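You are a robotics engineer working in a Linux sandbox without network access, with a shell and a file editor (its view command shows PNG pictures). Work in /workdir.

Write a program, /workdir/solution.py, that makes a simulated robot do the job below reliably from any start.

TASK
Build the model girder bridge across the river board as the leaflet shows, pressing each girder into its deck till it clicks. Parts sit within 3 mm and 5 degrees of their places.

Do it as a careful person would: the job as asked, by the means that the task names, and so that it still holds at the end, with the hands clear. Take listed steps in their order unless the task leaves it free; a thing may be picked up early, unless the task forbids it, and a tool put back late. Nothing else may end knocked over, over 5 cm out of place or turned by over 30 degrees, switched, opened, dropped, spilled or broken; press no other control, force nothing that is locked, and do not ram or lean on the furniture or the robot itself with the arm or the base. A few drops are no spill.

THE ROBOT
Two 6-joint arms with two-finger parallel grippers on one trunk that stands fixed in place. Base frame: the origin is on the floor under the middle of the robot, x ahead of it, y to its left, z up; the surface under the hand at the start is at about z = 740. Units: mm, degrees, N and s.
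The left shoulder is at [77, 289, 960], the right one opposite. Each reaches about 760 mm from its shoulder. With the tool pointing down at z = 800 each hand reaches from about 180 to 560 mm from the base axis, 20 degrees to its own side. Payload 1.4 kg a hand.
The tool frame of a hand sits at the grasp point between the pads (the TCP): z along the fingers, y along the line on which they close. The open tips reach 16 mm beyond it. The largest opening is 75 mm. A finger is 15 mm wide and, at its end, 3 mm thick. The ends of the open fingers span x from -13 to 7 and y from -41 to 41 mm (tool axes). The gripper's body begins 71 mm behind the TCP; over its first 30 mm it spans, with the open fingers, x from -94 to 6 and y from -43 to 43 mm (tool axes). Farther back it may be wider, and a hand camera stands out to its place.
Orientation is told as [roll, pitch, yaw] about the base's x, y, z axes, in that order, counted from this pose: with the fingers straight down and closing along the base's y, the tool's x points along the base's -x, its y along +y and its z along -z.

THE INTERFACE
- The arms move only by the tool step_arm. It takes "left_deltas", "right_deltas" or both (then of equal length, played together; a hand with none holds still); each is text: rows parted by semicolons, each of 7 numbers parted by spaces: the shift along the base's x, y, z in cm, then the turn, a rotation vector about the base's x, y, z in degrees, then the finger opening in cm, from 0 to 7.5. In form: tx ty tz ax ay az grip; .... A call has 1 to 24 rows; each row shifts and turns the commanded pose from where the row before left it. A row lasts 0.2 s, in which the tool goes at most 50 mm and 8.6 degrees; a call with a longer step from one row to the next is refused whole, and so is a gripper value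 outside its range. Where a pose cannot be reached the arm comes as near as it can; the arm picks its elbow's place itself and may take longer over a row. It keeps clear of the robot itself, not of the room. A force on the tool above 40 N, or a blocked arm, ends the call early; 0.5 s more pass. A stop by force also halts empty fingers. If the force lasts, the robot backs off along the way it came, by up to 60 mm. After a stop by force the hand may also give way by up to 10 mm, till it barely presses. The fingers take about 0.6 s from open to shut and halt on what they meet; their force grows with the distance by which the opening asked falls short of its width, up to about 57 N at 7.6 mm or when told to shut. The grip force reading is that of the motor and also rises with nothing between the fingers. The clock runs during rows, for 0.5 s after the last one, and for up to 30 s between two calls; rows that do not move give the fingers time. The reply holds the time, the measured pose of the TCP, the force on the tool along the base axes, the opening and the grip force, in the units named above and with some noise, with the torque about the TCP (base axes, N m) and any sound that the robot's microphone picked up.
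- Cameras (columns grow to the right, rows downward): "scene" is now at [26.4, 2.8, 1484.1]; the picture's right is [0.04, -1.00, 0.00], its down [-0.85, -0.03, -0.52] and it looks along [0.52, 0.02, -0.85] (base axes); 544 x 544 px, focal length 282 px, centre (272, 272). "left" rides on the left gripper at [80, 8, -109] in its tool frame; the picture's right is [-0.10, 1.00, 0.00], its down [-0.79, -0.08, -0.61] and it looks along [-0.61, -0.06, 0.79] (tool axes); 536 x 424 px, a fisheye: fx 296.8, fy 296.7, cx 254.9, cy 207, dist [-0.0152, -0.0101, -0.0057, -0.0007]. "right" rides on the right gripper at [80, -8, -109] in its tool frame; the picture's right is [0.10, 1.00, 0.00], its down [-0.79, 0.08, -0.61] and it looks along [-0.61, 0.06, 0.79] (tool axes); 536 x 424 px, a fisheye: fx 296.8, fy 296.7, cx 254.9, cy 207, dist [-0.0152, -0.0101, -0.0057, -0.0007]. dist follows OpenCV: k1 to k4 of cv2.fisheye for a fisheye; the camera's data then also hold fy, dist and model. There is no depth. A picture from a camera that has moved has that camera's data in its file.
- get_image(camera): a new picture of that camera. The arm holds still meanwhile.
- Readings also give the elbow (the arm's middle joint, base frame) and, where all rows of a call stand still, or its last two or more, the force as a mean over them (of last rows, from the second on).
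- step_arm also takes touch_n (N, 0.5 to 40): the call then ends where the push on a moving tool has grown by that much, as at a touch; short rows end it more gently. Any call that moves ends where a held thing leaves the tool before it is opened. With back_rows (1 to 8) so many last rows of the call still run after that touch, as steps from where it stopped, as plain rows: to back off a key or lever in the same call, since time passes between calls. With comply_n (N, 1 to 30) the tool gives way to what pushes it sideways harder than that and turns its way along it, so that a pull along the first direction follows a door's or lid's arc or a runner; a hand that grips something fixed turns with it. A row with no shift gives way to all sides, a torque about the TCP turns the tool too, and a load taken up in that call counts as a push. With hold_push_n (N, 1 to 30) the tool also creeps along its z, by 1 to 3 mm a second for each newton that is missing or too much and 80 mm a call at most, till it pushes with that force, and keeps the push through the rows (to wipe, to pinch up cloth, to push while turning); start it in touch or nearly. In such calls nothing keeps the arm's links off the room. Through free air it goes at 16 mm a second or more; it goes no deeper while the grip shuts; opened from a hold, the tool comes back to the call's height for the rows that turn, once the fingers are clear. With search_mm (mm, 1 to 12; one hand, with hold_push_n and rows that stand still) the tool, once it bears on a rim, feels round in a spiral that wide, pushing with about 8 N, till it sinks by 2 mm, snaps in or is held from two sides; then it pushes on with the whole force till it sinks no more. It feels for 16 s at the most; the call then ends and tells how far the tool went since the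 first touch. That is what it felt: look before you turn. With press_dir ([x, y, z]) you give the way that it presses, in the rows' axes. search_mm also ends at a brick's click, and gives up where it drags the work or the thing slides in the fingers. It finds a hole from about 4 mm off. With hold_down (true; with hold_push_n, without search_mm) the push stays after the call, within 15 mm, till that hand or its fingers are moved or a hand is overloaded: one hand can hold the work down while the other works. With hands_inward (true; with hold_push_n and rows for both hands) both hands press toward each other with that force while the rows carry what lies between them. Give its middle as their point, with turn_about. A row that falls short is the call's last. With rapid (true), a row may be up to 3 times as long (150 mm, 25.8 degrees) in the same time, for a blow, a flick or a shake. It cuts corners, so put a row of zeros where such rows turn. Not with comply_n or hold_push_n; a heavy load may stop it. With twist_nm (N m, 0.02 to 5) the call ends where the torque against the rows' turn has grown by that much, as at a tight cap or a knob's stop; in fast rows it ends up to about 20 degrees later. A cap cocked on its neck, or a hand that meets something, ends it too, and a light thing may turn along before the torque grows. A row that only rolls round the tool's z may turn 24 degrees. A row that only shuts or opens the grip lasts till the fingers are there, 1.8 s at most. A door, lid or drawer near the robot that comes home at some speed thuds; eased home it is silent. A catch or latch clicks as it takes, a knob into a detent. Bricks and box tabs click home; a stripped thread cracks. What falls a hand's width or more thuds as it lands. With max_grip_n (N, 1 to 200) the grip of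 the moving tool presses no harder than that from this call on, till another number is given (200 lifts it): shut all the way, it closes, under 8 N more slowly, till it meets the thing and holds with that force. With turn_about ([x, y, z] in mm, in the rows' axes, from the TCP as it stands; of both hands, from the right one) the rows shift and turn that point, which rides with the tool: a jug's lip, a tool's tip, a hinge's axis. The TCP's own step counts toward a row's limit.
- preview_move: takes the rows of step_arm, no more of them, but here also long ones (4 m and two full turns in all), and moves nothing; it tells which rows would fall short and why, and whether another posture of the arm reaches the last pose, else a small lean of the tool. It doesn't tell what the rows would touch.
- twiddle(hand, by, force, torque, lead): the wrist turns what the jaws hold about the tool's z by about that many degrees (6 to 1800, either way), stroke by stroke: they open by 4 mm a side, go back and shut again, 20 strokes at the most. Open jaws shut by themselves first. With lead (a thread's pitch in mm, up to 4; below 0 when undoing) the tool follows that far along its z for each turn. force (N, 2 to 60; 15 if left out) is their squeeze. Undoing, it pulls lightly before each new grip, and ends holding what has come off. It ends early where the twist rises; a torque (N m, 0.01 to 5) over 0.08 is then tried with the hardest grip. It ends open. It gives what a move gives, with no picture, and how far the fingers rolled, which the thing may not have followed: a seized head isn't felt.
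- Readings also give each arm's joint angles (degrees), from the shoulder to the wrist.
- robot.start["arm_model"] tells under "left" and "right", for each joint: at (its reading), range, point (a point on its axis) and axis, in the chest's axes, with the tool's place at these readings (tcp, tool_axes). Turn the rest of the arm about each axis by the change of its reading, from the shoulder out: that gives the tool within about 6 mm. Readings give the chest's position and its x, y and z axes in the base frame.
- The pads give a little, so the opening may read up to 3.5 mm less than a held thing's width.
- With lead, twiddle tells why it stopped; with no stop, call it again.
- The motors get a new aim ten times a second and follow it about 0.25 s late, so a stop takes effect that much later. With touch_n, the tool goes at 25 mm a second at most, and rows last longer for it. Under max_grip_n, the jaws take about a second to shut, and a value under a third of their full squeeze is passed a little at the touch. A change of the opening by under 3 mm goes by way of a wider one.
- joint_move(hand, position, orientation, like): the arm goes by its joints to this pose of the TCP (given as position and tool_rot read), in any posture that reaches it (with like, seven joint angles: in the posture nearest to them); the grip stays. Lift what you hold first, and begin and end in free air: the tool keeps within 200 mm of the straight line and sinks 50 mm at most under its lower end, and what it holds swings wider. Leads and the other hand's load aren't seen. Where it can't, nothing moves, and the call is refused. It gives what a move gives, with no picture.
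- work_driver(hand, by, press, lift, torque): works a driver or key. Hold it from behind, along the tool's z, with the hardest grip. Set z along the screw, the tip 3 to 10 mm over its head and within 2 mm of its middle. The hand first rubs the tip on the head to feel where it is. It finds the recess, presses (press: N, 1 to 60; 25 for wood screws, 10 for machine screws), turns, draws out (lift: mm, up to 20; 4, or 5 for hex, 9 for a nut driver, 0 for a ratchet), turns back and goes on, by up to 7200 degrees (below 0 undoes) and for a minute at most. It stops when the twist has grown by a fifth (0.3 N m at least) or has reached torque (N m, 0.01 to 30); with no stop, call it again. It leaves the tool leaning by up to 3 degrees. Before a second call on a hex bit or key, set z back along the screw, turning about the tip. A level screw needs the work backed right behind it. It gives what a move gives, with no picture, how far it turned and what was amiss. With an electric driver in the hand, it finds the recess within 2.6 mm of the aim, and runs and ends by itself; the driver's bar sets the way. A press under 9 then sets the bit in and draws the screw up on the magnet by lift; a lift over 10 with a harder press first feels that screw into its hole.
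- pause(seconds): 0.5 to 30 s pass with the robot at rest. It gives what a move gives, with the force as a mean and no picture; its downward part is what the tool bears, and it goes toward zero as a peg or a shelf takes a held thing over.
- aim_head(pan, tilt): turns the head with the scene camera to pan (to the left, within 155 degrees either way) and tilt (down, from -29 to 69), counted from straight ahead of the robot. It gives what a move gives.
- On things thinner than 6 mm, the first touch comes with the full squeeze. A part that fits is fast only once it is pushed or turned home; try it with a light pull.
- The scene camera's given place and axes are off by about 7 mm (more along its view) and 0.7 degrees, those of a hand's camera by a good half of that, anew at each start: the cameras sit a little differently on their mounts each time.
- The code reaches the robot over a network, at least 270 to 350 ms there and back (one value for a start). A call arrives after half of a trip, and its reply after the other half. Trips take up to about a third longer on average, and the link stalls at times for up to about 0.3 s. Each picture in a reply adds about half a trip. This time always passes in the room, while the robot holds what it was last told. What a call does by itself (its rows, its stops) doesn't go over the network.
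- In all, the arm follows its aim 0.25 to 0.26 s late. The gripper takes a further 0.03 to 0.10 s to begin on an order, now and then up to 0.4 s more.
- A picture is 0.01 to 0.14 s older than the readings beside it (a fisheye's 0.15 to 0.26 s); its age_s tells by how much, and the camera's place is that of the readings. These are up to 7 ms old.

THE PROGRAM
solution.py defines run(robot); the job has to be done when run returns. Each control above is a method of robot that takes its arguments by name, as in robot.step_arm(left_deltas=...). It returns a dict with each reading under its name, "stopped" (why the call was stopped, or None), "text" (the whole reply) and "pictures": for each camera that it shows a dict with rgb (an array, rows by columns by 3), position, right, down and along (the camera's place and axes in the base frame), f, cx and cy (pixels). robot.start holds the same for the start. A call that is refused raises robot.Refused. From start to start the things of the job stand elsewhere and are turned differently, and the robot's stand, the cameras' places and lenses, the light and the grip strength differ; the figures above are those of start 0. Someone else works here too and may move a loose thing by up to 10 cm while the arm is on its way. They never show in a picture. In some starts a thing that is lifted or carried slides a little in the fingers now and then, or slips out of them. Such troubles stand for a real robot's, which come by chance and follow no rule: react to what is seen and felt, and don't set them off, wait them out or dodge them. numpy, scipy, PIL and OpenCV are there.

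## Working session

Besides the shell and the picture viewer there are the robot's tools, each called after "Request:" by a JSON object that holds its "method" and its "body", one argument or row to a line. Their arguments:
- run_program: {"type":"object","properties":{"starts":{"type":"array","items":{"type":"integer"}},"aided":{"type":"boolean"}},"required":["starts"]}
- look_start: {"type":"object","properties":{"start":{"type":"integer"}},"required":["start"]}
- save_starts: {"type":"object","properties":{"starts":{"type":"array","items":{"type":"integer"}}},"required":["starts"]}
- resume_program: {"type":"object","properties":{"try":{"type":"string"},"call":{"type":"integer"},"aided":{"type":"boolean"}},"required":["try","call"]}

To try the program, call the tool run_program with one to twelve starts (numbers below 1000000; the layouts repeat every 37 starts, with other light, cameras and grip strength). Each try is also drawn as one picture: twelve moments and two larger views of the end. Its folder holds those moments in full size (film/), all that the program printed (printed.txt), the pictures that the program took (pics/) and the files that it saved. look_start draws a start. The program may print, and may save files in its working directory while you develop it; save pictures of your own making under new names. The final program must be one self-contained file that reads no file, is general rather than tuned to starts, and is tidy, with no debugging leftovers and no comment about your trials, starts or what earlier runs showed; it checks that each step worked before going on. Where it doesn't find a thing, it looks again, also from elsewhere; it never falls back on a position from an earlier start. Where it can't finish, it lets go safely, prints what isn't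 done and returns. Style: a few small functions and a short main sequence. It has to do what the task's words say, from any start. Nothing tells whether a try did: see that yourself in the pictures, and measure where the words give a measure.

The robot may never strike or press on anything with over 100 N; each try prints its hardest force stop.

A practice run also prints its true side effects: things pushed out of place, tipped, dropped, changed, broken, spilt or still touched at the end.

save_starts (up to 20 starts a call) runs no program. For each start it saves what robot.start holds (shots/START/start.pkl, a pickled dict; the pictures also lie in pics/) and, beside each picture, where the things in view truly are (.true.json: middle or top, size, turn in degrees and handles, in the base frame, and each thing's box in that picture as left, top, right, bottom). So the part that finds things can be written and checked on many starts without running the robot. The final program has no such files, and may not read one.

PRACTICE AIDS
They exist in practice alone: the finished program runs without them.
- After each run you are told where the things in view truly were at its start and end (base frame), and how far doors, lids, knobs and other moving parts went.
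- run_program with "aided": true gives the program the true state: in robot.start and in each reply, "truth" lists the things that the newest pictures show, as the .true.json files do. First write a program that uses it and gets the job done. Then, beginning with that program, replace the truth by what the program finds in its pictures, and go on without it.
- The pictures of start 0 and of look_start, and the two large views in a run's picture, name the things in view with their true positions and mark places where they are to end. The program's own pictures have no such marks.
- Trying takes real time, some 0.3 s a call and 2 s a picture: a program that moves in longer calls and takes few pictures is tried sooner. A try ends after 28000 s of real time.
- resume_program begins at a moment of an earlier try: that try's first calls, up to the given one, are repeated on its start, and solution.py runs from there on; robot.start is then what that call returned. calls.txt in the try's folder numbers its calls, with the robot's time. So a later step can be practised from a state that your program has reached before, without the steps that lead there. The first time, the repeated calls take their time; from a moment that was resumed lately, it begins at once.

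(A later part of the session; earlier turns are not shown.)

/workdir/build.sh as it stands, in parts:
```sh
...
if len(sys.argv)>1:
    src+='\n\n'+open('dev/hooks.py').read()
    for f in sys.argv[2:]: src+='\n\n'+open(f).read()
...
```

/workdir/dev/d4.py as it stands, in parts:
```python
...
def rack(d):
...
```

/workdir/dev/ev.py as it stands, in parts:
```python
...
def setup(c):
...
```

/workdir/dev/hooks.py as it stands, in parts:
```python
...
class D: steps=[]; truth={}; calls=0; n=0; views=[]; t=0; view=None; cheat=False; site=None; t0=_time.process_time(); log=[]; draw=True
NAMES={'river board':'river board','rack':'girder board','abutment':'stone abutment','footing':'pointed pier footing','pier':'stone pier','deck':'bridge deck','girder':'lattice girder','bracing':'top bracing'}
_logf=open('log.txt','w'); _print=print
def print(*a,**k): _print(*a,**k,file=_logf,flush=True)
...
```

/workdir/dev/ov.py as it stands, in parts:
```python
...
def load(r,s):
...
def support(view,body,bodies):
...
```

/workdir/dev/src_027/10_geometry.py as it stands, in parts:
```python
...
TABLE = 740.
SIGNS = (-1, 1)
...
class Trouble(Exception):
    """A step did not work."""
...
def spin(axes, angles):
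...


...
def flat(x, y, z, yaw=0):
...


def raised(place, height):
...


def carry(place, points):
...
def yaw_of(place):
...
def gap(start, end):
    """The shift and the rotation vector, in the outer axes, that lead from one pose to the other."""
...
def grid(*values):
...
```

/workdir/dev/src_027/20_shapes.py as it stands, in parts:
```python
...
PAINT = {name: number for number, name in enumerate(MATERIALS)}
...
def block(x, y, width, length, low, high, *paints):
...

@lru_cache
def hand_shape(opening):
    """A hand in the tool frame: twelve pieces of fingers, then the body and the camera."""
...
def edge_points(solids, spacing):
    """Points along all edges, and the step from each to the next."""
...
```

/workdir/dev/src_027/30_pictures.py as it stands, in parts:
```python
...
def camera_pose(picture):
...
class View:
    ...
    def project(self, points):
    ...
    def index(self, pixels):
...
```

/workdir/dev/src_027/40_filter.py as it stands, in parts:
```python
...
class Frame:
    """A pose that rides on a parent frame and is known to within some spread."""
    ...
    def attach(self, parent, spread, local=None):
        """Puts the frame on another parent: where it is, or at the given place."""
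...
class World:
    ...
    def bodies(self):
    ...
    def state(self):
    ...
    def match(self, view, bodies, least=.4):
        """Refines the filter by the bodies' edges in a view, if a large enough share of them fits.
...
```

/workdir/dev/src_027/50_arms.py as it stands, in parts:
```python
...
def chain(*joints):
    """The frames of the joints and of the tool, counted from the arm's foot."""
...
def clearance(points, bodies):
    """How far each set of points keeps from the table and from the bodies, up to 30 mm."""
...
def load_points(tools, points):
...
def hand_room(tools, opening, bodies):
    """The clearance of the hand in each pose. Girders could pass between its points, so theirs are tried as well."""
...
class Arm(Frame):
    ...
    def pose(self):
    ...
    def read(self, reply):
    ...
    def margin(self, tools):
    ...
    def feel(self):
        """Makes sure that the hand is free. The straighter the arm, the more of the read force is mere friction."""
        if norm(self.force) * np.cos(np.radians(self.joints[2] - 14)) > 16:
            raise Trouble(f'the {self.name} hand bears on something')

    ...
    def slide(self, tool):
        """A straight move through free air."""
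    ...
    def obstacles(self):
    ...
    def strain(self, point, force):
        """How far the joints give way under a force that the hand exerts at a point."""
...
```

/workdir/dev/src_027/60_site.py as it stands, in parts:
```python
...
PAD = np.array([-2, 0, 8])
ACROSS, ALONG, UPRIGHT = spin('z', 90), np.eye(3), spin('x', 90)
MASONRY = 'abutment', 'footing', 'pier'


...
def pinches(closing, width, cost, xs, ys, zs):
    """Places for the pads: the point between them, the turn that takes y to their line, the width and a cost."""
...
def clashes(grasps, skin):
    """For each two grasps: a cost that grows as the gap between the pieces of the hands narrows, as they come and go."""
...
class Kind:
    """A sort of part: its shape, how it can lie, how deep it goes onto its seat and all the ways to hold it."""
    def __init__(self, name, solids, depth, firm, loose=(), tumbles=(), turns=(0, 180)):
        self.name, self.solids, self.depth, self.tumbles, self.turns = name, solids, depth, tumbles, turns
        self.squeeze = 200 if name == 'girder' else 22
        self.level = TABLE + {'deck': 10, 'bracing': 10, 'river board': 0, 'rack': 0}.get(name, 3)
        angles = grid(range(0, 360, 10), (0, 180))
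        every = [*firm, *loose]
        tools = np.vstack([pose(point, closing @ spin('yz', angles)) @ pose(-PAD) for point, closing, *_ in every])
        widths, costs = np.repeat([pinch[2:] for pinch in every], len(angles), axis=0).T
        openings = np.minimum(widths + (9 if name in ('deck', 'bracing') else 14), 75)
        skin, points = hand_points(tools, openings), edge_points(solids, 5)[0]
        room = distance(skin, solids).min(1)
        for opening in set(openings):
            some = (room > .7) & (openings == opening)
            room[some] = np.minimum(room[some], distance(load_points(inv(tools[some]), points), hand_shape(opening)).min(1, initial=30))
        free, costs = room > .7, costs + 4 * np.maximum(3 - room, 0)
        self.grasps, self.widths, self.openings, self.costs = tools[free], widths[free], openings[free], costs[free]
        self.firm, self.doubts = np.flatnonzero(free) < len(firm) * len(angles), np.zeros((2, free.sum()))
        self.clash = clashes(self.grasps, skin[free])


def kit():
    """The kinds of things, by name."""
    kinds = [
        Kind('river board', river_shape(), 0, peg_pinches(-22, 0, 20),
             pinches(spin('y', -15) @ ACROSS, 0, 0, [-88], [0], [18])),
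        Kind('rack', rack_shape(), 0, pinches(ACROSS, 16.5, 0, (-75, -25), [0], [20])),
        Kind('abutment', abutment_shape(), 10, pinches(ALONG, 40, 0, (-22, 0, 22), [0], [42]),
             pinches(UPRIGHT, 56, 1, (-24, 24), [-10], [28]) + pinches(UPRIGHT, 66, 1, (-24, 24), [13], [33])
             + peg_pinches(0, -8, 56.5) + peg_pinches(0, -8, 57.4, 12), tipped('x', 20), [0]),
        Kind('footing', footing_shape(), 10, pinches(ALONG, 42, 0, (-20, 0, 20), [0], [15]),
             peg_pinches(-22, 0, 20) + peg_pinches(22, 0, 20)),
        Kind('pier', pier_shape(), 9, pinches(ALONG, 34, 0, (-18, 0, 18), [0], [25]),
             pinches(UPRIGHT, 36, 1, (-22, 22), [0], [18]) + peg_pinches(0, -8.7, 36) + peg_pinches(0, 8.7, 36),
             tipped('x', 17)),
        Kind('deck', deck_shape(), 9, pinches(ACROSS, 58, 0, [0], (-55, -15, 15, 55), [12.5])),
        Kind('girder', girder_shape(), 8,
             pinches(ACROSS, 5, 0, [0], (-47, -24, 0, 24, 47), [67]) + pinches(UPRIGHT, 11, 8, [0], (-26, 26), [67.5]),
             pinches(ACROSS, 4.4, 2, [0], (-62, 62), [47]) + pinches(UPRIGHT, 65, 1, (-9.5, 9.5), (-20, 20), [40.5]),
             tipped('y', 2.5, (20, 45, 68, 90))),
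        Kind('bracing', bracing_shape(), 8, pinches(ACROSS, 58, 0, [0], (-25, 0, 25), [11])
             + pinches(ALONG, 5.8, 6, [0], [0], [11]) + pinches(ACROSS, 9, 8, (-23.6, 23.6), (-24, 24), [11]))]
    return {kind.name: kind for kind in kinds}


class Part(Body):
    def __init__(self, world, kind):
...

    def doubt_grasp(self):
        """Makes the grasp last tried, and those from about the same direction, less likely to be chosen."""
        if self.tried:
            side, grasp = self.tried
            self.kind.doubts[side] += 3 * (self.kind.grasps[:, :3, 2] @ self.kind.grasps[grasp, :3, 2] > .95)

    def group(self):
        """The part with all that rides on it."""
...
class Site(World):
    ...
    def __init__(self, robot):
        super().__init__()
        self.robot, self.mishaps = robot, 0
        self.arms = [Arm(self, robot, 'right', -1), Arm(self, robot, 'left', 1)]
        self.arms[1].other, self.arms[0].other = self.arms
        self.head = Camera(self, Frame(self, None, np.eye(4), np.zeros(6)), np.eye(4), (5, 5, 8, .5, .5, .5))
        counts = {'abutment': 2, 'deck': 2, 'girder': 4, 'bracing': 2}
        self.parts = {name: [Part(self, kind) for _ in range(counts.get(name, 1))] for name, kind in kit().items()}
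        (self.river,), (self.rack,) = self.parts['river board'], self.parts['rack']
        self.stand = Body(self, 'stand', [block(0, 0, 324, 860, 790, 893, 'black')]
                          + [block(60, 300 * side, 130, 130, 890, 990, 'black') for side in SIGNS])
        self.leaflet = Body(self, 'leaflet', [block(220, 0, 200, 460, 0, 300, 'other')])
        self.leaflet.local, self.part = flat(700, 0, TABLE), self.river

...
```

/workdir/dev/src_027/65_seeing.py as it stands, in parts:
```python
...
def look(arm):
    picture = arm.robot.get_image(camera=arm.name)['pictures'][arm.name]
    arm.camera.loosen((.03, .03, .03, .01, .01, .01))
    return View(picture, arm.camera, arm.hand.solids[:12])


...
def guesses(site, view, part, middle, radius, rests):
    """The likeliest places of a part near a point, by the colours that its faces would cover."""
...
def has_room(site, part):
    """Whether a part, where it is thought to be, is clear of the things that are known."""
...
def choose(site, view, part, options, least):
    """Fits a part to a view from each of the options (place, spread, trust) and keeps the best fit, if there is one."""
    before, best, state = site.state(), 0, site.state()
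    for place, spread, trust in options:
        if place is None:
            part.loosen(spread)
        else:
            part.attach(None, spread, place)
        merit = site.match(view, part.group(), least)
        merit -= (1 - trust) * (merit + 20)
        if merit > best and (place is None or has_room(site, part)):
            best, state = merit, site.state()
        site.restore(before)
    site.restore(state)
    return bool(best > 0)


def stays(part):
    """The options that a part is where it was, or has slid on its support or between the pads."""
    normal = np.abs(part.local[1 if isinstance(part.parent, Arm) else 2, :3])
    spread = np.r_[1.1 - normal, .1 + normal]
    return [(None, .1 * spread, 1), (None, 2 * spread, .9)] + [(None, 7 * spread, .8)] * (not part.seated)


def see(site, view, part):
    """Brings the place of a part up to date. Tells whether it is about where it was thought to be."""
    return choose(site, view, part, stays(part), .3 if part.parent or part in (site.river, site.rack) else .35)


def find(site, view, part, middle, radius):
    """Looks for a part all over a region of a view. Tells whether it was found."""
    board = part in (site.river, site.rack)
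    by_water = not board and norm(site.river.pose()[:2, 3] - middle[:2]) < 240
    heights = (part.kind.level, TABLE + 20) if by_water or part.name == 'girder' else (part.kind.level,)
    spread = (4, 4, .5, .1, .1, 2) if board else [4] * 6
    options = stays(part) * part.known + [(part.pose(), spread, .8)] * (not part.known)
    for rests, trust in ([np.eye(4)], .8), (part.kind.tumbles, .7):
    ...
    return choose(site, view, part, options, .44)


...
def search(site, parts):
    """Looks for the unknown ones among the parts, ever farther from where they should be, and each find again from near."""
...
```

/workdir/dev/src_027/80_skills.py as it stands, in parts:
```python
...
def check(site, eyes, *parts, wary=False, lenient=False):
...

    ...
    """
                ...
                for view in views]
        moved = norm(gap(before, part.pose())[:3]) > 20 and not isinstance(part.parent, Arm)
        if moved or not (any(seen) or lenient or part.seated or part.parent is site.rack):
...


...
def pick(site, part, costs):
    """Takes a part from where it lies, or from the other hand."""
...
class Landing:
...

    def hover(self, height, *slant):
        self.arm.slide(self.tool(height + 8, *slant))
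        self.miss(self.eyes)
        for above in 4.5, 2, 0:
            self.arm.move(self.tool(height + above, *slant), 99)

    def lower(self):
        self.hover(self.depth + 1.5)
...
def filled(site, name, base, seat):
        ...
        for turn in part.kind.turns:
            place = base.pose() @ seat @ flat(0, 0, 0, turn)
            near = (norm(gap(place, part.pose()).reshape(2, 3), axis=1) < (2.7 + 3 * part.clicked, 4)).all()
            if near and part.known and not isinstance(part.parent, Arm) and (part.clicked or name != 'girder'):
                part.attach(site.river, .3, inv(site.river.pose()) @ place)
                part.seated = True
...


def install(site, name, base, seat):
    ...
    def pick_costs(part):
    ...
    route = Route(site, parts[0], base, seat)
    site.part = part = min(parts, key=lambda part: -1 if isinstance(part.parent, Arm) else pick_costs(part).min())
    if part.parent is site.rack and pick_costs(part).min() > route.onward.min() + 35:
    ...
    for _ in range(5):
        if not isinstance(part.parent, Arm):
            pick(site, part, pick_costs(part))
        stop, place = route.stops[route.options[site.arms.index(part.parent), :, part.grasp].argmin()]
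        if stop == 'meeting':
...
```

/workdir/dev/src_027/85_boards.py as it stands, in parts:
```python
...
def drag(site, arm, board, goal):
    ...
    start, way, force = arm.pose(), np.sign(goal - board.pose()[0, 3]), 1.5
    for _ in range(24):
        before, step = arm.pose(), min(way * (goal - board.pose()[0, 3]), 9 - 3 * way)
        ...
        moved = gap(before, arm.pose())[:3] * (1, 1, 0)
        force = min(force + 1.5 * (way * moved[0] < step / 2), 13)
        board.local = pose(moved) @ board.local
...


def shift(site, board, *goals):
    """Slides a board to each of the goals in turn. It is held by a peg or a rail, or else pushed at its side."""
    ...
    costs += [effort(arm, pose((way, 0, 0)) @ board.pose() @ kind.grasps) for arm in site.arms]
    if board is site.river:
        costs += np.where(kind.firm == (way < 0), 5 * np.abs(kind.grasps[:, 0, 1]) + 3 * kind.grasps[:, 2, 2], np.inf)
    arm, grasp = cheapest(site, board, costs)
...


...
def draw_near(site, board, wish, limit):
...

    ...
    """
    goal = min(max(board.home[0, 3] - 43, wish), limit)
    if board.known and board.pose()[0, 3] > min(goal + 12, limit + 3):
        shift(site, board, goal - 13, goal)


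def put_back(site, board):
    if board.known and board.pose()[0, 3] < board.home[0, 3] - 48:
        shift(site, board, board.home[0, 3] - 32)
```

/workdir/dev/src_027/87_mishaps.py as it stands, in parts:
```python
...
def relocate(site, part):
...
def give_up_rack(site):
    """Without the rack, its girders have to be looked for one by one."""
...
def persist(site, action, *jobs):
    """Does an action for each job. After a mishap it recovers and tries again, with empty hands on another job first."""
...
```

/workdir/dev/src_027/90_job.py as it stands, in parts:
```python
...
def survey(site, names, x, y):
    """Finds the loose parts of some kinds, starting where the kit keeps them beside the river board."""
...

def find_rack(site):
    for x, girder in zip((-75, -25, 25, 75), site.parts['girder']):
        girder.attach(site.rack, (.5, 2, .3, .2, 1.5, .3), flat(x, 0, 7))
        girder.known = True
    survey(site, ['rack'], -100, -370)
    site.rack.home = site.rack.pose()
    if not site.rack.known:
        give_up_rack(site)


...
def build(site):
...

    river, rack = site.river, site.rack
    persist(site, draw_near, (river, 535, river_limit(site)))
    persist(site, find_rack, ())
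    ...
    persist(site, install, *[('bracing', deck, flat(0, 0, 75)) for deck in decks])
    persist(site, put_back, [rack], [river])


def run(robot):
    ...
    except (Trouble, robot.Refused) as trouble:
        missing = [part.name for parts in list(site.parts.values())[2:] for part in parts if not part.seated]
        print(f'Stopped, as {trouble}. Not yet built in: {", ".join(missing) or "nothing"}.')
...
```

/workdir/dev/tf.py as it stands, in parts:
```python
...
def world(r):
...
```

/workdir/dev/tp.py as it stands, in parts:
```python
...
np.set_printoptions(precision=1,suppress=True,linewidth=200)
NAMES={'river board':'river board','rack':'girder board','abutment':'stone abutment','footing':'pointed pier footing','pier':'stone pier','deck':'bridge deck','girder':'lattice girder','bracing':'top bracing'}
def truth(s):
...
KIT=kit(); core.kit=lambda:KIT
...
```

View /workdir/v/a.png

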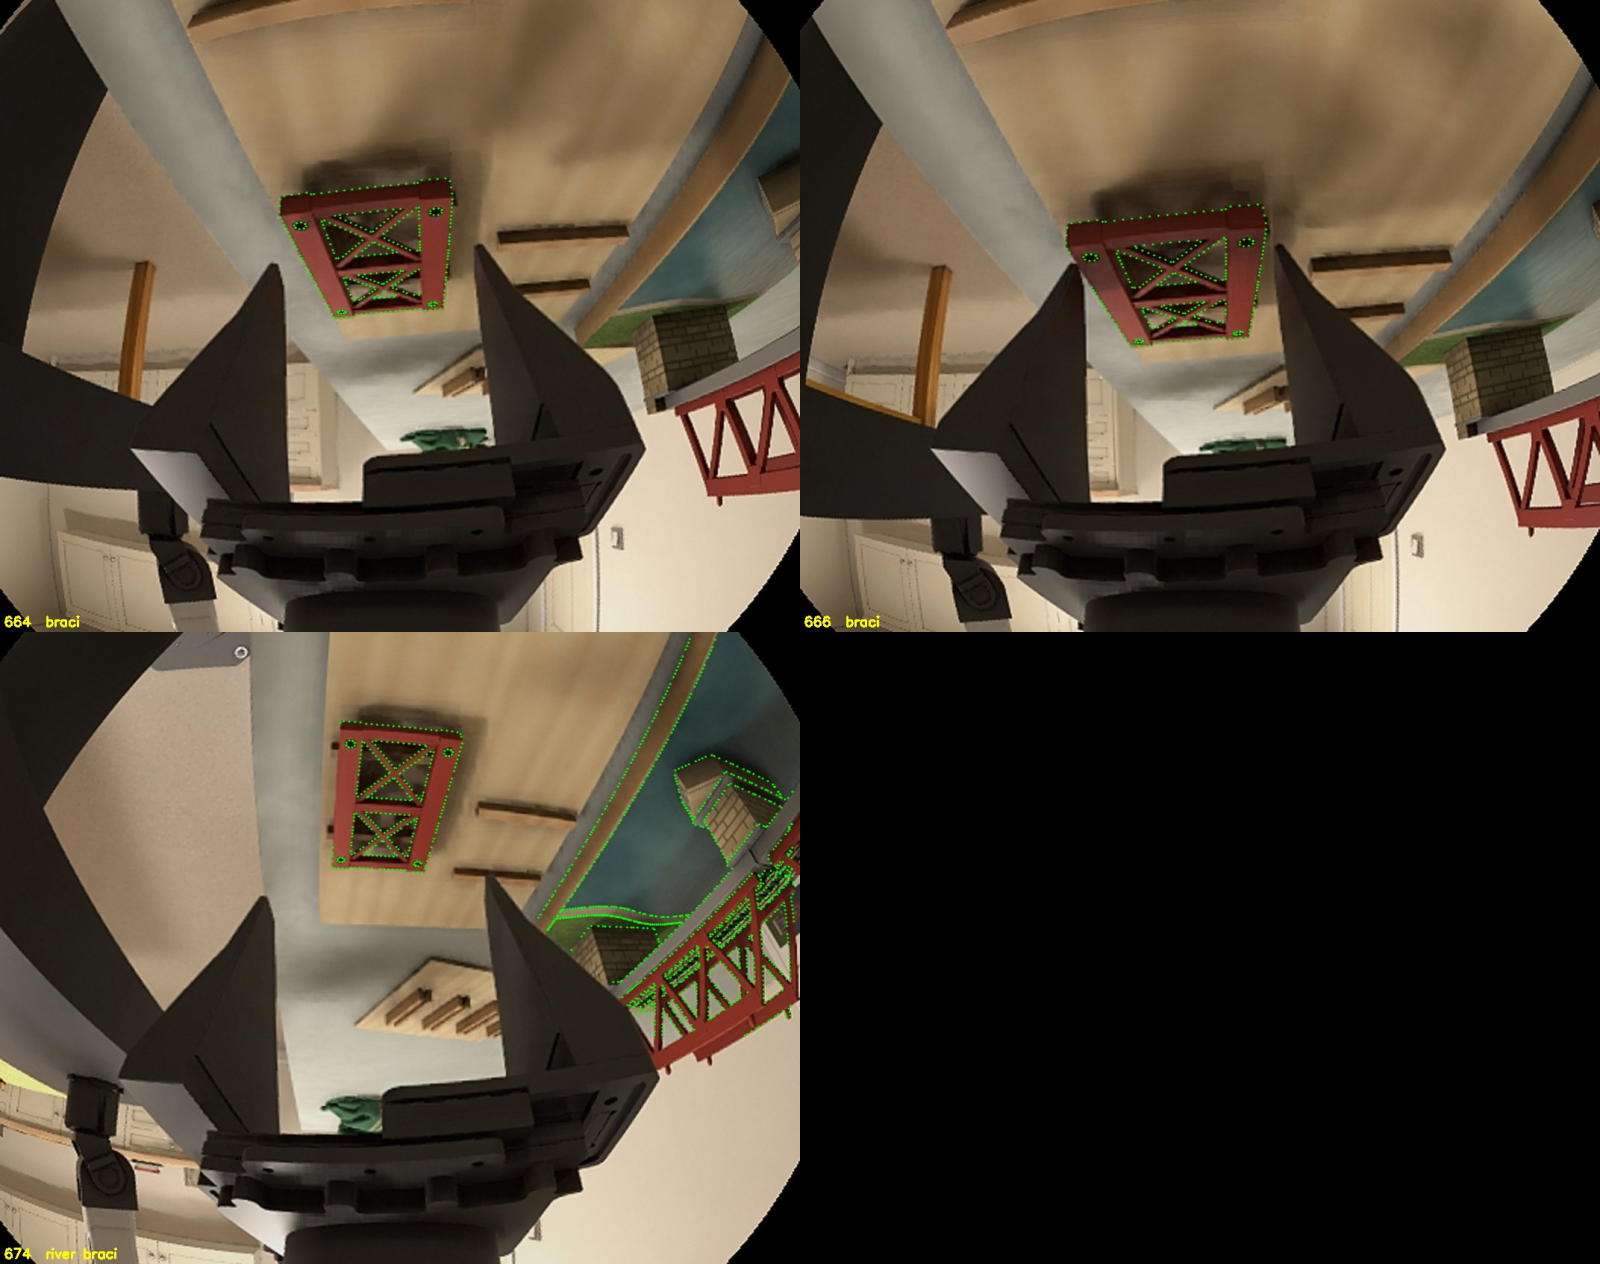

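```bash
cd /workdir; python - <<'E'
import re
def sub(f,a,b,n=1):
    p='src/'+f; s=open(p).read(); assert s.count(a)>=1,(f,a); assert n==0 or s.count(a)==n,(f,a,s.count(a)); open(p,'w').write(s.replace(a,b))
sub('20_shapes.py','''@lru_cache
def hand_shape''','''def tray_shape():
    cleats = (43, 78, 7), (43, 138, 7), (-43, 46, 5), (-43, 104, 5)
    return [block(0, 0, 160, 420, 0, 6, 'wood')] + [block(x, y * i, 64, width, 6, 13, 'wood') for x, y, width in cleats for i in SIGNS]


@lru_cache
def hand_shape''')
sub('50_arms.py','''        """Makes sure that the hand is free. The straighter the arm, the more of the read force is mere friction."""
        if norm(self.force) * np.cos(np.radians(self.joints[2] - 14)) > 16:''','''        """Makes sure that the hand is free: the large joints bear no more than their friction."""
        if np.abs(self.strain(self.pose()[:3, 3], self.force)[:3]).max() > .65:''')
sub('60_site.py',"MASONRY = 'abutment', 'footing', 'pier'\n","BOARDS = 'river board', 'rack', 'tray'\nMASONRY = 'abutment', 'footing', 'pier'\n")
sub('60_site.py',"self.level = TABLE + {'deck': 10, 'bracing': 10, 'river board': 0, 'rack': 0}.get(name, 3)","self.level = TABLE + (0 if name in BOARDS else 10 if name in ('deck', 'bracing') else 3)")
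sub('60_site.py','''        self.clash = clashes(self.grasps, skin[free])
''','''        self.clash = clashes(self.grasps, skin[free])

    def nearest(self, tool, width):
        """The grasp of a width that is most like a tool pose."""
        unlike = norm((self.grasps - tool) * (40, 40, 40, 1), axis=(1, 2))
        return np.where(self.widths == width, unlike, np.inf).argmin()
''')
sub('60_site.py',"pinches(ACROSS, 16.5, 0, (-75, -25), [0], [20])),\n","pinches(ACROSS, 16.5, 0, (-75, -25, 25, 75), [0], [20])),\n        Kind('tray', tray_shape(), 0, pinches(ALONG, 7, 0, [43], (-78, 78), [16]), turns=[0]),\n")
sub('60_site.py',"pinches(ACROSS, 58, 0, [0], (-25, 0, 25), [11])","pinches(ACROSS, 58, 0, [0], (-14, 0, 14), [11])")
sub('60_site.py',"(self.river,), (self.rack,) = self.parts['river board'], self.parts['rack']","self.river, self.rack, self.tray = (self.parts[name][0] for name in BOARDS)")
sub('65_seeing.py','''    picture = arm.robot.get_image(camera=arm.name)['pictures'][arm.name]
''','''    """A view of a hand's camera. It is taken again if the hand had not yet come to rest."""
    for _ in range(3):
        picture = arm.robot.get_image(camera=arm.name)['pictures'][arm.name]
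        if norm(gap(camera_pose(picture), arm.foot @ chain(*arm.joints)[-1] @ arm.bracket)[:3]) < 3.5:
            break
        arm.world.read(arm.robot.pause(seconds=.5))
''')
sub('65_seeing.py','''    before, best, state = site.state(), 0, site.state()
''','''    before, best, state, holder = site.state(), 0, site.state(), part.holder()
''')
sub('65_seeing.py',"part.attach(None, spread, place)\n        merit","part.attach(holder, spread, place)\n        merit")
sub('65_seeing.py',"(place is None or has_room(site, part))","(place is None or holder or has_room(site, part))")
sub('65_seeing.py','''    """The options that a part is where it was, or has slid on its support or between the pads."""
    normal = np.abs(part.local[1 if isinstance(part.parent, Arm) else 2, :3])
    spread = np.r_[1.1 - normal, .1 + normal]
    return [(None, .1 * spread, 1), (None, 2 * spread, .9)] + [(None, 7 * spread, .8)] * (not part.seated)
''','''    """The options that a part is where it was, has slid on its support, or has slid and turned between the pads."""
    normal = np.abs(part.local[1 if part.holder() else 2, :3])
    spread = np.r_[1.1 - normal, .1 + normal]
    slides = [(None, .1 * spread, 1), (None, 2 * spread, .9)] + [(None, 7 * spread, .8)] * (not part.seated)
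    turns = [pose(PAD, spin('y', 15 * sign)) @ pose(-PAD) @ part.local for sign in SIGNS if part.holder()]
    return slides + [(place, 5 * spread, .8) for place in turns]
''')
sub('65_seeing.py',"part.parent or part in (site.river, site.rack) else","part.parent or part.name in BOARDS else")
sub('65_seeing.py',"board = part in (site.river, site.rack)","board = part.name in BOARDS")
sub('60_site.py','''    def doubt_grasp(self):''','''    def holder(self):
        return self.parent if isinstance(self.parent, Arm) else None

    def doubt_grasp(self):''')
sub('80_skills.py',"> 20 and not isinstance(part.parent, Arm)","> 20 and not part.holder()")
sub('80_skills.py',"part.known and not isinstance(part.parent, Arm) and","part.known and not part.holder() and")
sub('80_skills.py',"-1 if isinstance(part.parent, Arm) else","-1 if part.holder() else")
sub('80_skills.py','''        if not isinstance(part.parent, Arm):
            pick(site, part, pick_costs(part))
''','''        if not part.holder():
            pick(site, part, pick_costs(part))
        part.grasp = part.kind.nearest(inv(part.local), part.kind.widths[part.grasp])
''')
sub('80_skills.py','''    def hover(self, height, *slant):
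        self.arm.slide(self.tool(height + 8, *slant))
        self.miss(self.eyes)
''','''    def hover(self, height, *slant):
        self.arm.slide(self.tool(height + 8, *slant))
        self.miss(self.eyes)
        tool = self.tool(0)[None]
        if min(self.arm.margin(tool), hand_room(tool, self.arm.width, self.site.obstacles())) < -5:
            raise Trouble(f'the {self.part.name} has turned in the fingers')
''')
sub('80_skills.py','''            place = base.pose() @ seat @ flat(0, 0, 0, turn)
            near = (norm(gap(place, part.pose()).reshape(2, 3), axis=1) < (2.7 + 3 * part.clicked, 4)).all()
''','''            place = base.pose() @ seat @ flat(0, 0, 0, turn)
            miss = gap(place, part.pose())
            near = norm(miss[:2]) < 4.5 and abs(miss[2]) < 2.7 + 3 * part.clicked and norm(miss[3:]) < 4
''')
sub('85_boards.py',"for _ in range(24):","for _ in range(40):")
sub('85_boards.py',"step / 2), 13)","step / 2), 17)")
sub('85_boards.py','''    if board is site.river:
''','''    costs += 30 - clearance(board.pose() @ kind.grasps[:, None] @ np.r_[PAD, 1] + (0, 0, 55, 0), board.group()[1:])
    if board is site.river:
''')
sub('85_boards.py',"board.pose() @ kind.grasps[:, None] @ np.r_[PAD, 1] + (0, 0, 55, 0)","load_points(raised(board.pose(), 55) @ kind.grasps, PAD[None])")
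sub('85_boards.py','''    goal = min(max(board.home[0, 3] - 43, wish), limit)
    if board.known and board.pose()[0, 3] > min(goal + 12, limit + 3):
        shift(site, board, goal - 13, goal)


def put_back(site, board):
    if board.known and board.pose()[0, 3] < board.home[0, 3] - 48:
        shift(site, board, board.home[0, 3] - 32)
''','''    if board.known:
        goal = min(max(board.home[0, 3] - 38, wish), limit)
        if board.pose()[0, 3] > min(goal + 12, limit + 3):
            shift(site, board, goal - 13, goal)


def put_back(site, board):
    """Slides a board back if it lies too far before the place where it was found."""
    if board.home is not None and relocate(site, board) and board.pose()[0, 3] < board.home[0, 3] - 43:
        shift(site, board, board.home[0, 3] - 28)
''')
sub('90_job.py','''def find_rack(site):
    for x, girder in zip((-75, -25, 25, 75), site.parts['girder']):
        girder.attach(site.rack, (.5, 2, .3, .2, 1.5, .3), flat(x, 0, 7))
        girder.known = True
    survey(site, ['rack'], -100, -370)
    site.rack.home = site.rack.pose()
    if not site.rack.known:
        give_up_rack(site)
''','''def find_tray(site):
    """Notes where the tray of the decks lies, as the river board may push it along."""
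    survey(site, ['tray'], -200, 0)
    if site.tray.known:
        site.tray.home, site.tray.known = site.tray.pose(), False


def find_rack(site):
    for x, girder in zip((-75, -25, 25, 75), site.parts['girder']):
        girder.attach(site.rack, (.5, 2, .3, .2, 1.5, .3), flat(x, 0, 7))
        girder.known = True
    survey(site, ['rack'], -100, -370)
    if site.rack.known:
        site.rack.home = site.rack.pose()
    else:
        give_up_rack(site)
''')
sub('90_job.py',"    persist(site, draw_near, (river, 535","    persist(site, find_tray, ())\n    persist(site, draw_near, (river, 535")
sub('90_job.py',"    persist(site, put_back, [rack], [river])\n","    persist(site, put_back, [rack], [river])\n    persist(site, put_back, [site.tray])\n")
sub('90_job.py',"for parts in list(site.parts.values())[2:] for part in parts if not part.seated]","for name, parts in site.parts.items() for part in parts if not (part.seated or name in BOARDS)]")
for f in 'dev/hooks.py','dev/tp.py':
    s=open(f).read().replace("'rack':'girder board',","'rack':'girder board','tray':'deck board',"); open(f,'w').write(s)
E
grep -n 'isinstance' src/*.py; ./build.sh dev; cat dev/evf.py
```

```text
src/40_filter.py:88:        return [frame for frame in self.frames if isinstance(frame, Body) and frame.known]
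src/60_site.py:92:        return self.parent if isinstance(self.parent, Arm) else None
src/60_site.py:131:        resting = [body for body in self.bodies() if not isinstance(body.parent, Arm) and body not in but]
"""finder evaluation"""
from ev import *
import ev
def zc(name,P): 
    k=KIT[name]; return carry(P,np.mean([np.min([s.low for s in k.solids],0),np.max([s.high for s in k.solids],0)],0))
if not os.path.exists('fcases.pkl'):
    fc=[]
    for d in sorted(glob.glob('/workdir/runs/02[2-9]_start*')):
        r,s=int(d.split('/')[-1][:3]),int(d.split('start')[1])
        if not os.path.exists(d+'/views.pkl'): continue
        log=open(d+'/log.txt').read(); import re
        fn={(int(a),b) for a,b,c in re.findall(r'#(\d+) (\w+) ok ((?:[\d.]+/-?\d+ )+)',log) if len(c.split())>=6}
        by=collections.defaultdict(list)
        for v in load(r,s):
            if 'bodies' not in v or not v['arm']: continue
            for name,ok,grp in v['fits']:
                if ok and (v['no'],name) in fn and name in ('abutment','footing','pier','deck','bracing','girder'):
                    c=zc(name,grp[0][1])
                    if any(t['name']==NAMES[name] and norm((c-t['centre'])[:2])<22 and abs(c[2]-t['centre'][2])<4 for t in v['truth']) and grp[0][1][2,3]<765 and np.isfinite(c).all(): by[name].append((r,s,v,name,grp))
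        random.seed(0)
        for name,c in by.items(): fc+=random.sample(c,min(len(c),5 if name=='abutment' else 2))
    V={v['no']:v for v in load(26,31)}; P=[f for f in V[263]['fits'] if f[0]=='abutment'][0][2][0][1]
    for no in 130,218,257,260:
        v=V[no]; old=[f for f in v['fits'] if f[0]=='abutment'][0][2][0][1]
        v['bodies']=[(k,P if k=='abutment' and np.allclose(Q,old) else Q) for k,Q in v['bodies']]; fc.append((26,31,v,'abutment',[('abutment',P)]))
    pickle.dump(fc,open('fcases.pkl','wb'))
fc=pickle.load(open('fcases.pkl','rb'))
def onef(i):
    c=fc[i%len(fc)]; rng=np.random.default_rng(i); core.RANDOM=np.random.default_rng(i); w,view,(g,)=setup(c); P=g.local.copy()
    g.kind=KIT[g.name]; g.group=lambda:[g]; g.seated=False; g.known=False; w.rack=None
    w.river=[b for b in w.bodies() if b.name=='river board'][0]; w.obstacles=lambda *but:[b for b in w.bodies() if b not in but and b.name not in('hand','link')]
    mid=middle_of(g)+np.r_[rng.uniform(-50,50,2),0]; g.local=pose((0,0,2000)); t=time.process_time()
    def d(): return min(dev_([g],P@flat(0,0,0,a)) for a in g.kind.turns)
    ok=find(w,view,g,mid,110); t=time.process_time()-t
    other=ok and d()>8 and any(tt['name']==NAMES[g.name] and norm((zc(g.name,g.pose())-tt['centre'])[:2])<22 and norm((zc(g.name,P)-tt['centre'])[:2])>35 for tt in c[2]['truth'])
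    return [0 if not ok else 1 if d()<8 or other else 2,t]
if __name__=='__main__':
    for f in sys.argv[2:]: exec(open(f).read())
    with mp.Pool(2) as p: R=np.array(p.map(onef,range(len(fc)),4))
    names=np.array([c[3] for c in fc])
    for n in sorted(set(names)):
        x=R[names==n]; print('%-9s none %d right %d wrong %d  t %.1f'%(n,*np.bincount(x[:,0].astype(int),minlength=3),x[:,1].mean()))
    print([(c[0],c[1],c[2]['no'],c[3][:4],int(r)) for c,r in zip(fc,R[:,0]) if r!=1])
```

```bash
cd /workdir/dev; cat ev.py | head -50; python - <<'E'
from tp import *
for n in range(37):
    th=truth(n); g=lambda k:[t['centre'] for t in th if t['name']==k]
    T=[t for t in th if t['name']=='deck board']
    print(n,'%.0f'%(np.mean(g('bridge deck'),0)[0]-np.mean(g('top bracing'),0)[0]),T and (np.subtract(T[0]['centre'],g('river board')[0])[:2],T[0]['yaw']),end=' | ')
E
```

```text
"""edge support evaluation: python ev.py variant"""
from ov import *
import random,os,copy,core,multiprocessing as mp
if not os.path.exists('cases.pkl'):
    cases=[]
    for d in sorted(glob.glob('/workdir/runs/02[2-9]_start*')):
        r,s=int(d.split('/')[-1][:3]),int(d.split('start')[1])
        if not os.path.exists(d+'/views.pkl'): continue
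        V=[v for v in load(r,s) if 'bodies' in v and v['arm']]
        random.seed(1); by=collections.defaultdict(list)
        for v in V:
            for name,ok,grp in v['fits']:
                if ok or (r,name)==(26,'deck'): by[name].append((r,s,v,name,grp))
        for name,c in by.items():
            n={'river board':2,'rack':2,'deck':8,'girder':7,'bracing':10}.get(name,3)
            cases+=random.sample(c,min(n,len(c)))
    for c in cases:
        v=c[2]
        if v['picture']['rgb'].ndim==3: v['picture']=dict(v['picture'],rgb=cv2.imencode('.jpg',v['picture']['rgb'],[1,96])[1])
    pickle.dump(cases,open('cases.pkl','wb'))
cases=pickle.load(open('cases.pkl','rb'))
PROTO={}
def body(w,name,solids,P):
    b=Body.__new__(Body); Frame.__init__(b,w,None,P,np.zeros(6)); b.name,b.solids,b.known=name,solids,True; b.points,b.steps=EP(name,solids); return b
def setup(c):
    r,s,v,name,grp=c; w=World()
    hand=Frame(w,None,v['place']@inv(v['local']),np.zeros(6)); cam=Camera(w,hand,v['local'],np.zeros(6)); cam.tint=v['tint']
    _,bs=mk_b(v); bs=[body(w,*b) for b in bs]
    g=[min([b for b in bs if b.name==k],key=lambda b:norm(b.local-P)) for k,P in grp]
    for b in g[1:]: b.attach(g[0],np.zeros(6))
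    view=View(dict(v['picture'],rgb=cv2.imdecode(v['picture']['rgb'],1)),cam,hand_shape(round(v['width']))[:12])
    return w,view,g
def mk_b(v):
    out=[];nl=nh=0
    for k,P in v['bodies']:
        if k=='hand': sol=hand_shape(round(v['width']) if ['right','left'][nh]==v['arm'] else 40); nh+=1
        elif k=='link': sol=LINKS_[nl%2]; nl+=1
        else: sol=KIT[k].solids
        out.append((k,sol,P))
    return None,out
def dev_(g,P):
    pts=g[0].points[::7]; return norm(carry(g[0].pose(),pts)-carry(P,pts),axis=1).mean()
def one(i):
    c=cases[i]; rng=np.random.default_rng(i); w,view,g=setup(c); P=g[0].local.copy(); st=w.state(); res=[]
    for kind,sp,off in (('p',1.,1.),('p',4.,4.),('n',2.,None),('n',6.,None)):
        w.restore(st); sc=np.array([1,1,1,.6,.6,.6])*(.5 if len(g)>1 else 1)**np.r_[0,0,0,1,1,1]
        if off: ch=rng.normal(size=6)*off*sc
        else: ch=np.r_[unit(rng.normal(size=3)*(1,1,.3))*rng.uniform(20,45),0,0,rng.normal()*15]
        g[0].attach(None,sp*sc,P@twist(ch)); w.match(view,g,0.); res+=[w.support.mean(),dev_(g,P),len(w.support)]
    return res
0 86 (array([-180.,    9.]), -90.0) | 1 86 (array([-200.,   -5.]), -90.0) | 2 86 (array([-187.,   -3.]), -90.0) | 3 30 (array([-194.,    7.]), -90.0) | 4 86 (array([-212.,    4.]), -91.0) | 5 86 (array([-209.,    0.]), -90.0) | 6 86 (array([-185.,    0.]), -90.0) | 7 86 (array([-194.,    6.]), -90.0) | 8 32 (array([-212.,    3.]), -89.0) | 9 86 (array([-212.,   11.]), -90.0) | 10 86 (array([-197.,   -4.]), -88.0) | 11 86 [] | 12 86 (array([-213.,   -7.]), -90.0) | 13 56 (array([-216.,   -6.]), -90.0) | 14 86 (array([-192.,   -8.]), -89.0) | 15 86 (array([-198.,    1.]), -90.0) | 16 25 (array([-199.,    3.]), -90.0) | 17 86 (array([-209.,   -7.]), -92.0) | 18 86 (array([-185.,    3.]), -86.0) | 19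 94 (array([-208.,    5.]), -85.0) | 20 86 (array([-202.,  -10.]), -90.0) | 21 86 [] | 22 88 (array([-198.,    2.]), -89.0) | 23 86 (array([-197.,   13.]), -90.0) | 24 86 (array([-191.,    1.]), -90.0) | 25 86 (array([-196.,    2.]), -90.0) | 26 86 (array([-192.,  -13.]), -85.0) | 27 24 [] | 28 86 (array([-185.,    0.]), -90.0) | 29 52 (array([-215.,  -14.]), -90.0) | 30 -17 (array([-216.,   10.]), -90.0) | 31 86 (array([-204.,    2.]), -90.0) | 32 51 (array([-215.,   -4.]), -90.0) | 33 35 (array([-179.,   -1.]), -90.0) | 34 87 (array([-197.,    2.]), -88.0) | 35 86 (array([-198.,    1.]), -89.0) | 36 90 [] | 
```

```bash
cd /workdir; sed -i 's/(-78, 78), \[16\]), turns=\[0\]),/(-78, 78), [16])),/' src/60_site.py; python - <<'E'
p='/workdir/src/85_boards.py'; s=open(p).read()
a=s[s.index('    if board.home is not None and relocate'):]
s=s.replace(a,'''    if board.home is not None:
        relocate(site, board)
        search(site, [board])
        if board.known and board.pose()[0, 3] < board.home[0, 3] - 43:
            shift(site, board, board.home[0, 3] - 28)
''');open(p,'w').write(s)
E
./build.sh dev; cd dev; cat > evt.py <<'E'
from ev import *
def mkpart(w,name):
    p=Part.__new__(Part); Frame.__init__(p,w,None,pose((0,0,2000)),np.zeros(6)); k=KIT[name]; p.name,p.solids,p.known,p.kind,p.seated=name,k.solids,False,k,False; p.points,p.steps=edge_points(k.solids,2.5); return p
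if len(sys.argv)>1:
    for s in KIT['tray'].solids[1:]: s.paint[:]=PAINT['timber']
for s in (1,3,5,8,9,17,24,26):
    V=[v for v in load(27,s) if 'bodies' in v and v['arm']]
    first=[v for v in V if any(f[0] in('deck','bracing') for f in v['fits'])]
    last=[v for v in first if any(f[0]=='bracing' for f in v['fits']) and v['place'][2,3]<900]
    for v in first[0],first[1],last[-1]:
        T=[t for t in v['truth'] if t['name']=='deck board']; R=[t for t in v['truth'] if t['name']=='river board']
        if not T: print(s,v['no'],'no tray'); continue
        if v is not last[-1]: v=dict(v,bodies=[b for b in v['bodies'] if b[0] not in('deck','bracing')])
        w,view,g=setup((27,s,v,'river board',[b for b in v['bodies'] if b[0]=='river board'])); w.river=g[0]
        w.obstacles=lambda *but:[b for b in w.bodies() if b not in but and b.name not in('hand','link')]
        off=(g[0].pose()[:3,3]-R[0]['centre'])[:2] if R else 0
        p=mkpart(w,'tray'); t=time.process_time(); ok=find(w,view,p,np.array(T[0]['centre'][:2])+(30,-40),170); t=time.process_time()-t
        sup=w.match(view,[p],0)/max(len(w.support),1) if ok else 0
        print(s,v['no'],ok,(p.pose()[:2,3]-T[0]['centre'][:2]-off),'%.1f'%(yaw_of(p.pose())-T[0]['yaw']-90),'sup %.2f n %d t %.1f'%(sup,len(w.support),t),end=' | ')
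    print()
E
export OMP_NUM_THREADS=1 OPENBLAS_NUM_THREADS=1; python evt.py > w1.txt 2>&1 & python evt.py t > w2.txt 2>&1; wait; cat w1.txt; echo; cat w2.txt
```

```text
1 103 False [-388.2  -23.5] -3.0 sup 0.00 n 209 t 0.6 | 1 106 False [-387.8  -23.3] -3.0 sup 0.00 n 215 t 0.6 | 1 671 False [-389.4  -24.5] -3.0 sup 0.00 n 111 t 0.8 | 
3 96 False [-368.5   72.3] 1.0 sup 0.00 n 149 t 0.6 | 3 101 False [-369.9   72.7] 1.0 sup 0.00 n 182 t 0.6 | 3 583 True [0.1 1.6] 0.6 sup 0.59 n 136 t 0.8 | 
5 93 False [-385.2   29.8] 0.0 sup 0.00 n 152 t 0.6 | 5 96 True [-63.3   2.8] -0.6 sup 0.46 n 203 t 0.7 | 5 649 False [-384.4   28. ] 0.0 sup 0.00 n 136 t 0.7 | 
8 98 False [-383.7  -77.1] -2.0 sup 0.00 n 69 t 0.6 | 8 101 False [-384.1  -77.1] -2.0 sup 0.00 n 93 t 0.6 | 8 716 False [-386.   -77.1] -2.0 sup 0.00 n 58 t 0.5 | 
9 113 False [-394.4   69.1] 1.0 sup 0.00 n 188 t 0.6 | 9 116 False [-393.9   69. ] 1.0 sup 0.00 n 192 t 0.7 | 9 632 False [-392.4   65.7] 2.0 sup 0.00 n 98 t 0.7 | 
Traceback (most recent call last):
  File "/workdir/dev/evt.py", line 10, in <module>
    for v in first[0],first[1],last[-1]:
                               ~~~~^^^^
IndexError: list index out of range

1 103 False [-388.2  -23.5] -3.0 sup 0.00 n 502 t 0.7 | 1 106 False [-387.8  -23.3] -3.0 sup 0.00 n 452 t 0.8 | 1 671 False [-389.4  -24.5] -3.0 sup 0.00 n 346 t 0.9 | 
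3 96 False [-368.5   72.3] 1.0 sup 0.00 n 412 t 0.7 | 3 101 False [-369.9   72.7] 1.0 sup 0.00 n 361 t 0.7 | 3 583 False [-369.8   74.8] 1.0 sup 0.00 n 525 t 0.9 | 
5 93 False [-385.2   29.8] 0.0 sup 0.00 n 486 t 0.7 | 5 96 False [-385.1   29.8] 0.0 sup 0.00 n 327 t 0.8 | 5 649 False [-384.4   28. ] 0.0 sup 0.00 n 266 t 0.7 | 
8 98 False [-383.7  -77.1] -2.0 sup 0.00 n 149 t 0.6 | 8 101 False [-384.1  -77.1] -2.0 sup 0.00 n 281 t 0.7 | 8 716 False [-386.   -77.1] -2.0 sup 0.00 n 203 t 0.5 | 
9 113 False [-394.4   69.1] 1.0 sup 0.00 n 313 t 0.7 | 9 116 False [-393.9   69. ] 1.0 sup 0.00 n 273 t 0.7 | 9 632 False [-392.4   65.7] 2.0 sup 0.00 n 224 t 0.9 | 
Traceback (most recent call last):
  File "/workdir/dev/evt.py", line 10, in <module>
    for v in first[0],first[1],last[-1]:
                               ~~~~^^^^
IndexError: list index out of range
```

```bash
cd /workdir/dev; cat > evt2.py <<'E'
from ev import *
exec(open('evt.py').read().split('if len(sys.argv)')[0])
ims=[]
for s,no in (1,103),(3,96),(5,96),(8,98),(9,113),(9,744):
    v=[v for v in load(27,s) if v['no']==no][0]
    T=[t for t in v['truth'] if t['name']=='deck board']; R=[t for t in v['truth'] if t['name']=='river board']
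    v=dict(v,bodies=[b for b in v['bodies'] if b[0] not in('deck','bracing')])
    w,view,g=setup((27,s,v,'river board',[b for b in v['bodies'] if b[0]=='river board'])); w.river=g[0]
    off=(g[0].pose()[:3,3]-R[0]['centre'])[:2]
    p=mkpart(w,'tray'); G=guesses(w,view,p,np.array(T[0]['centre'][:2])+(30,-40),170,np.array([flat(0,0,740)]))
    im=cv2.resize(np.clip(view.rgb,0,255).astype('u1'),None,fx=1.1,fy=1.1)
    p.attach(None,(4,4,.5,.1,.1,2),flat(*(T[0]['centre'][:2]+off),740,T[0]['yaw']+90)); m=w.match(view,[p],0); print(s,no,'sup %.2f'%w.support.mean(),p.pose()[:2,3],[(P[:2,3].round(),yaw_of(P).round()) for P in G[:3]])
    pts,paint,sup=support(view,p,w.bodies()+[p])
    for u,q in zip(view.project(pts),sup): cv2.circle(im,tuple((u*1.1).astype(int)),1,(0,255,0) if q>.4 else (255,0,255),-1)
    for u in view.project(carry(G[0],p.points)): cv2.circle(im,tuple((u*1.1).astype(int)),0,(0,0,255),-1)
    c=carry(p.pose(),grid(range(-70,71,10),(-200,0,200),[6])); px=view.project(c); k=~view.hidden[view.index(px)]; print('   col',np.median(view.colours[view.index(px[k])],0).round(2).tolist())
    ims.append(im)
cv2.imwrite('/workdir/v/a.png',np.vstack([np.hstack(ims[:3]),np.hstack(ims[3:])])[...,::-1])
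E
python evt2.py
```

```text
1 103 sup 0.51 [387.   24.1] [(array([315.,   8.]), np.float64(13.0)), (array([330.,   9.]), np.float64(4.0)), (array([287.,  10.]), np.float64(19.0))]
   col [0.14000000059604645, -0.23000000417232513, -0.009999999776482582, -4.940000057220459]
3 96 sup 0.65 [369.  -73.8] [(array([363., -54.]), np.float64(24.0)), (array([ 310., -110.]), np.float64(46.0)), (array([381., -67.]), np.float64(20.0))]
   col [0.14000000059604645, -0.20999999344348907, 0.10999999940395355, -5.070000171661377]
5 96 sup 0.36 [386.8 -28.8] [(array([ 364., -117.]), np.float64(-14.0)), (array([314., -93.]), np.float64(7.0)), (array([341., -88.]), np.float64(-15.0))]
   col [0.15000000596046448, -0.20999999344348907, 0.029999999329447746, -4.679999828338623]
8 98 sup 0.57 [383.4  78.1] [(array([ 425., -109.]), np.float64(11.0)), (array([ 408., -111.]), np.float64(12.0)), (array([442., -91.]), np.float64(22.0))]
   col [0.11999999731779099, -0.18000000715255737, -0.019999999552965164, -4.860000133514404]
9 113 sup 0.66 [392.7 -69.3] [(array([305., -71.]), np.float64(16.0)), (array([279., -70.]), np.float64(24.0)), (array([ 321., -181.]), np.float64(-2.0))]
   col [0.15000000596046448, -0.23000000417232513, -0.029999999329447746, -5.019999980926514]
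9 744 sup 0.81 [393.3 -67.3] [(array([ 351., -143.]), np.float64(-17.0)), (array([ 324., -175.]), np.float64(-28.0)), (array([ 380., -111.]), np.float64(-8.0))]
   col [0.12999999523162842, -0.2199999988079071, 0.03999999910593033, -5.329999923706055]
```

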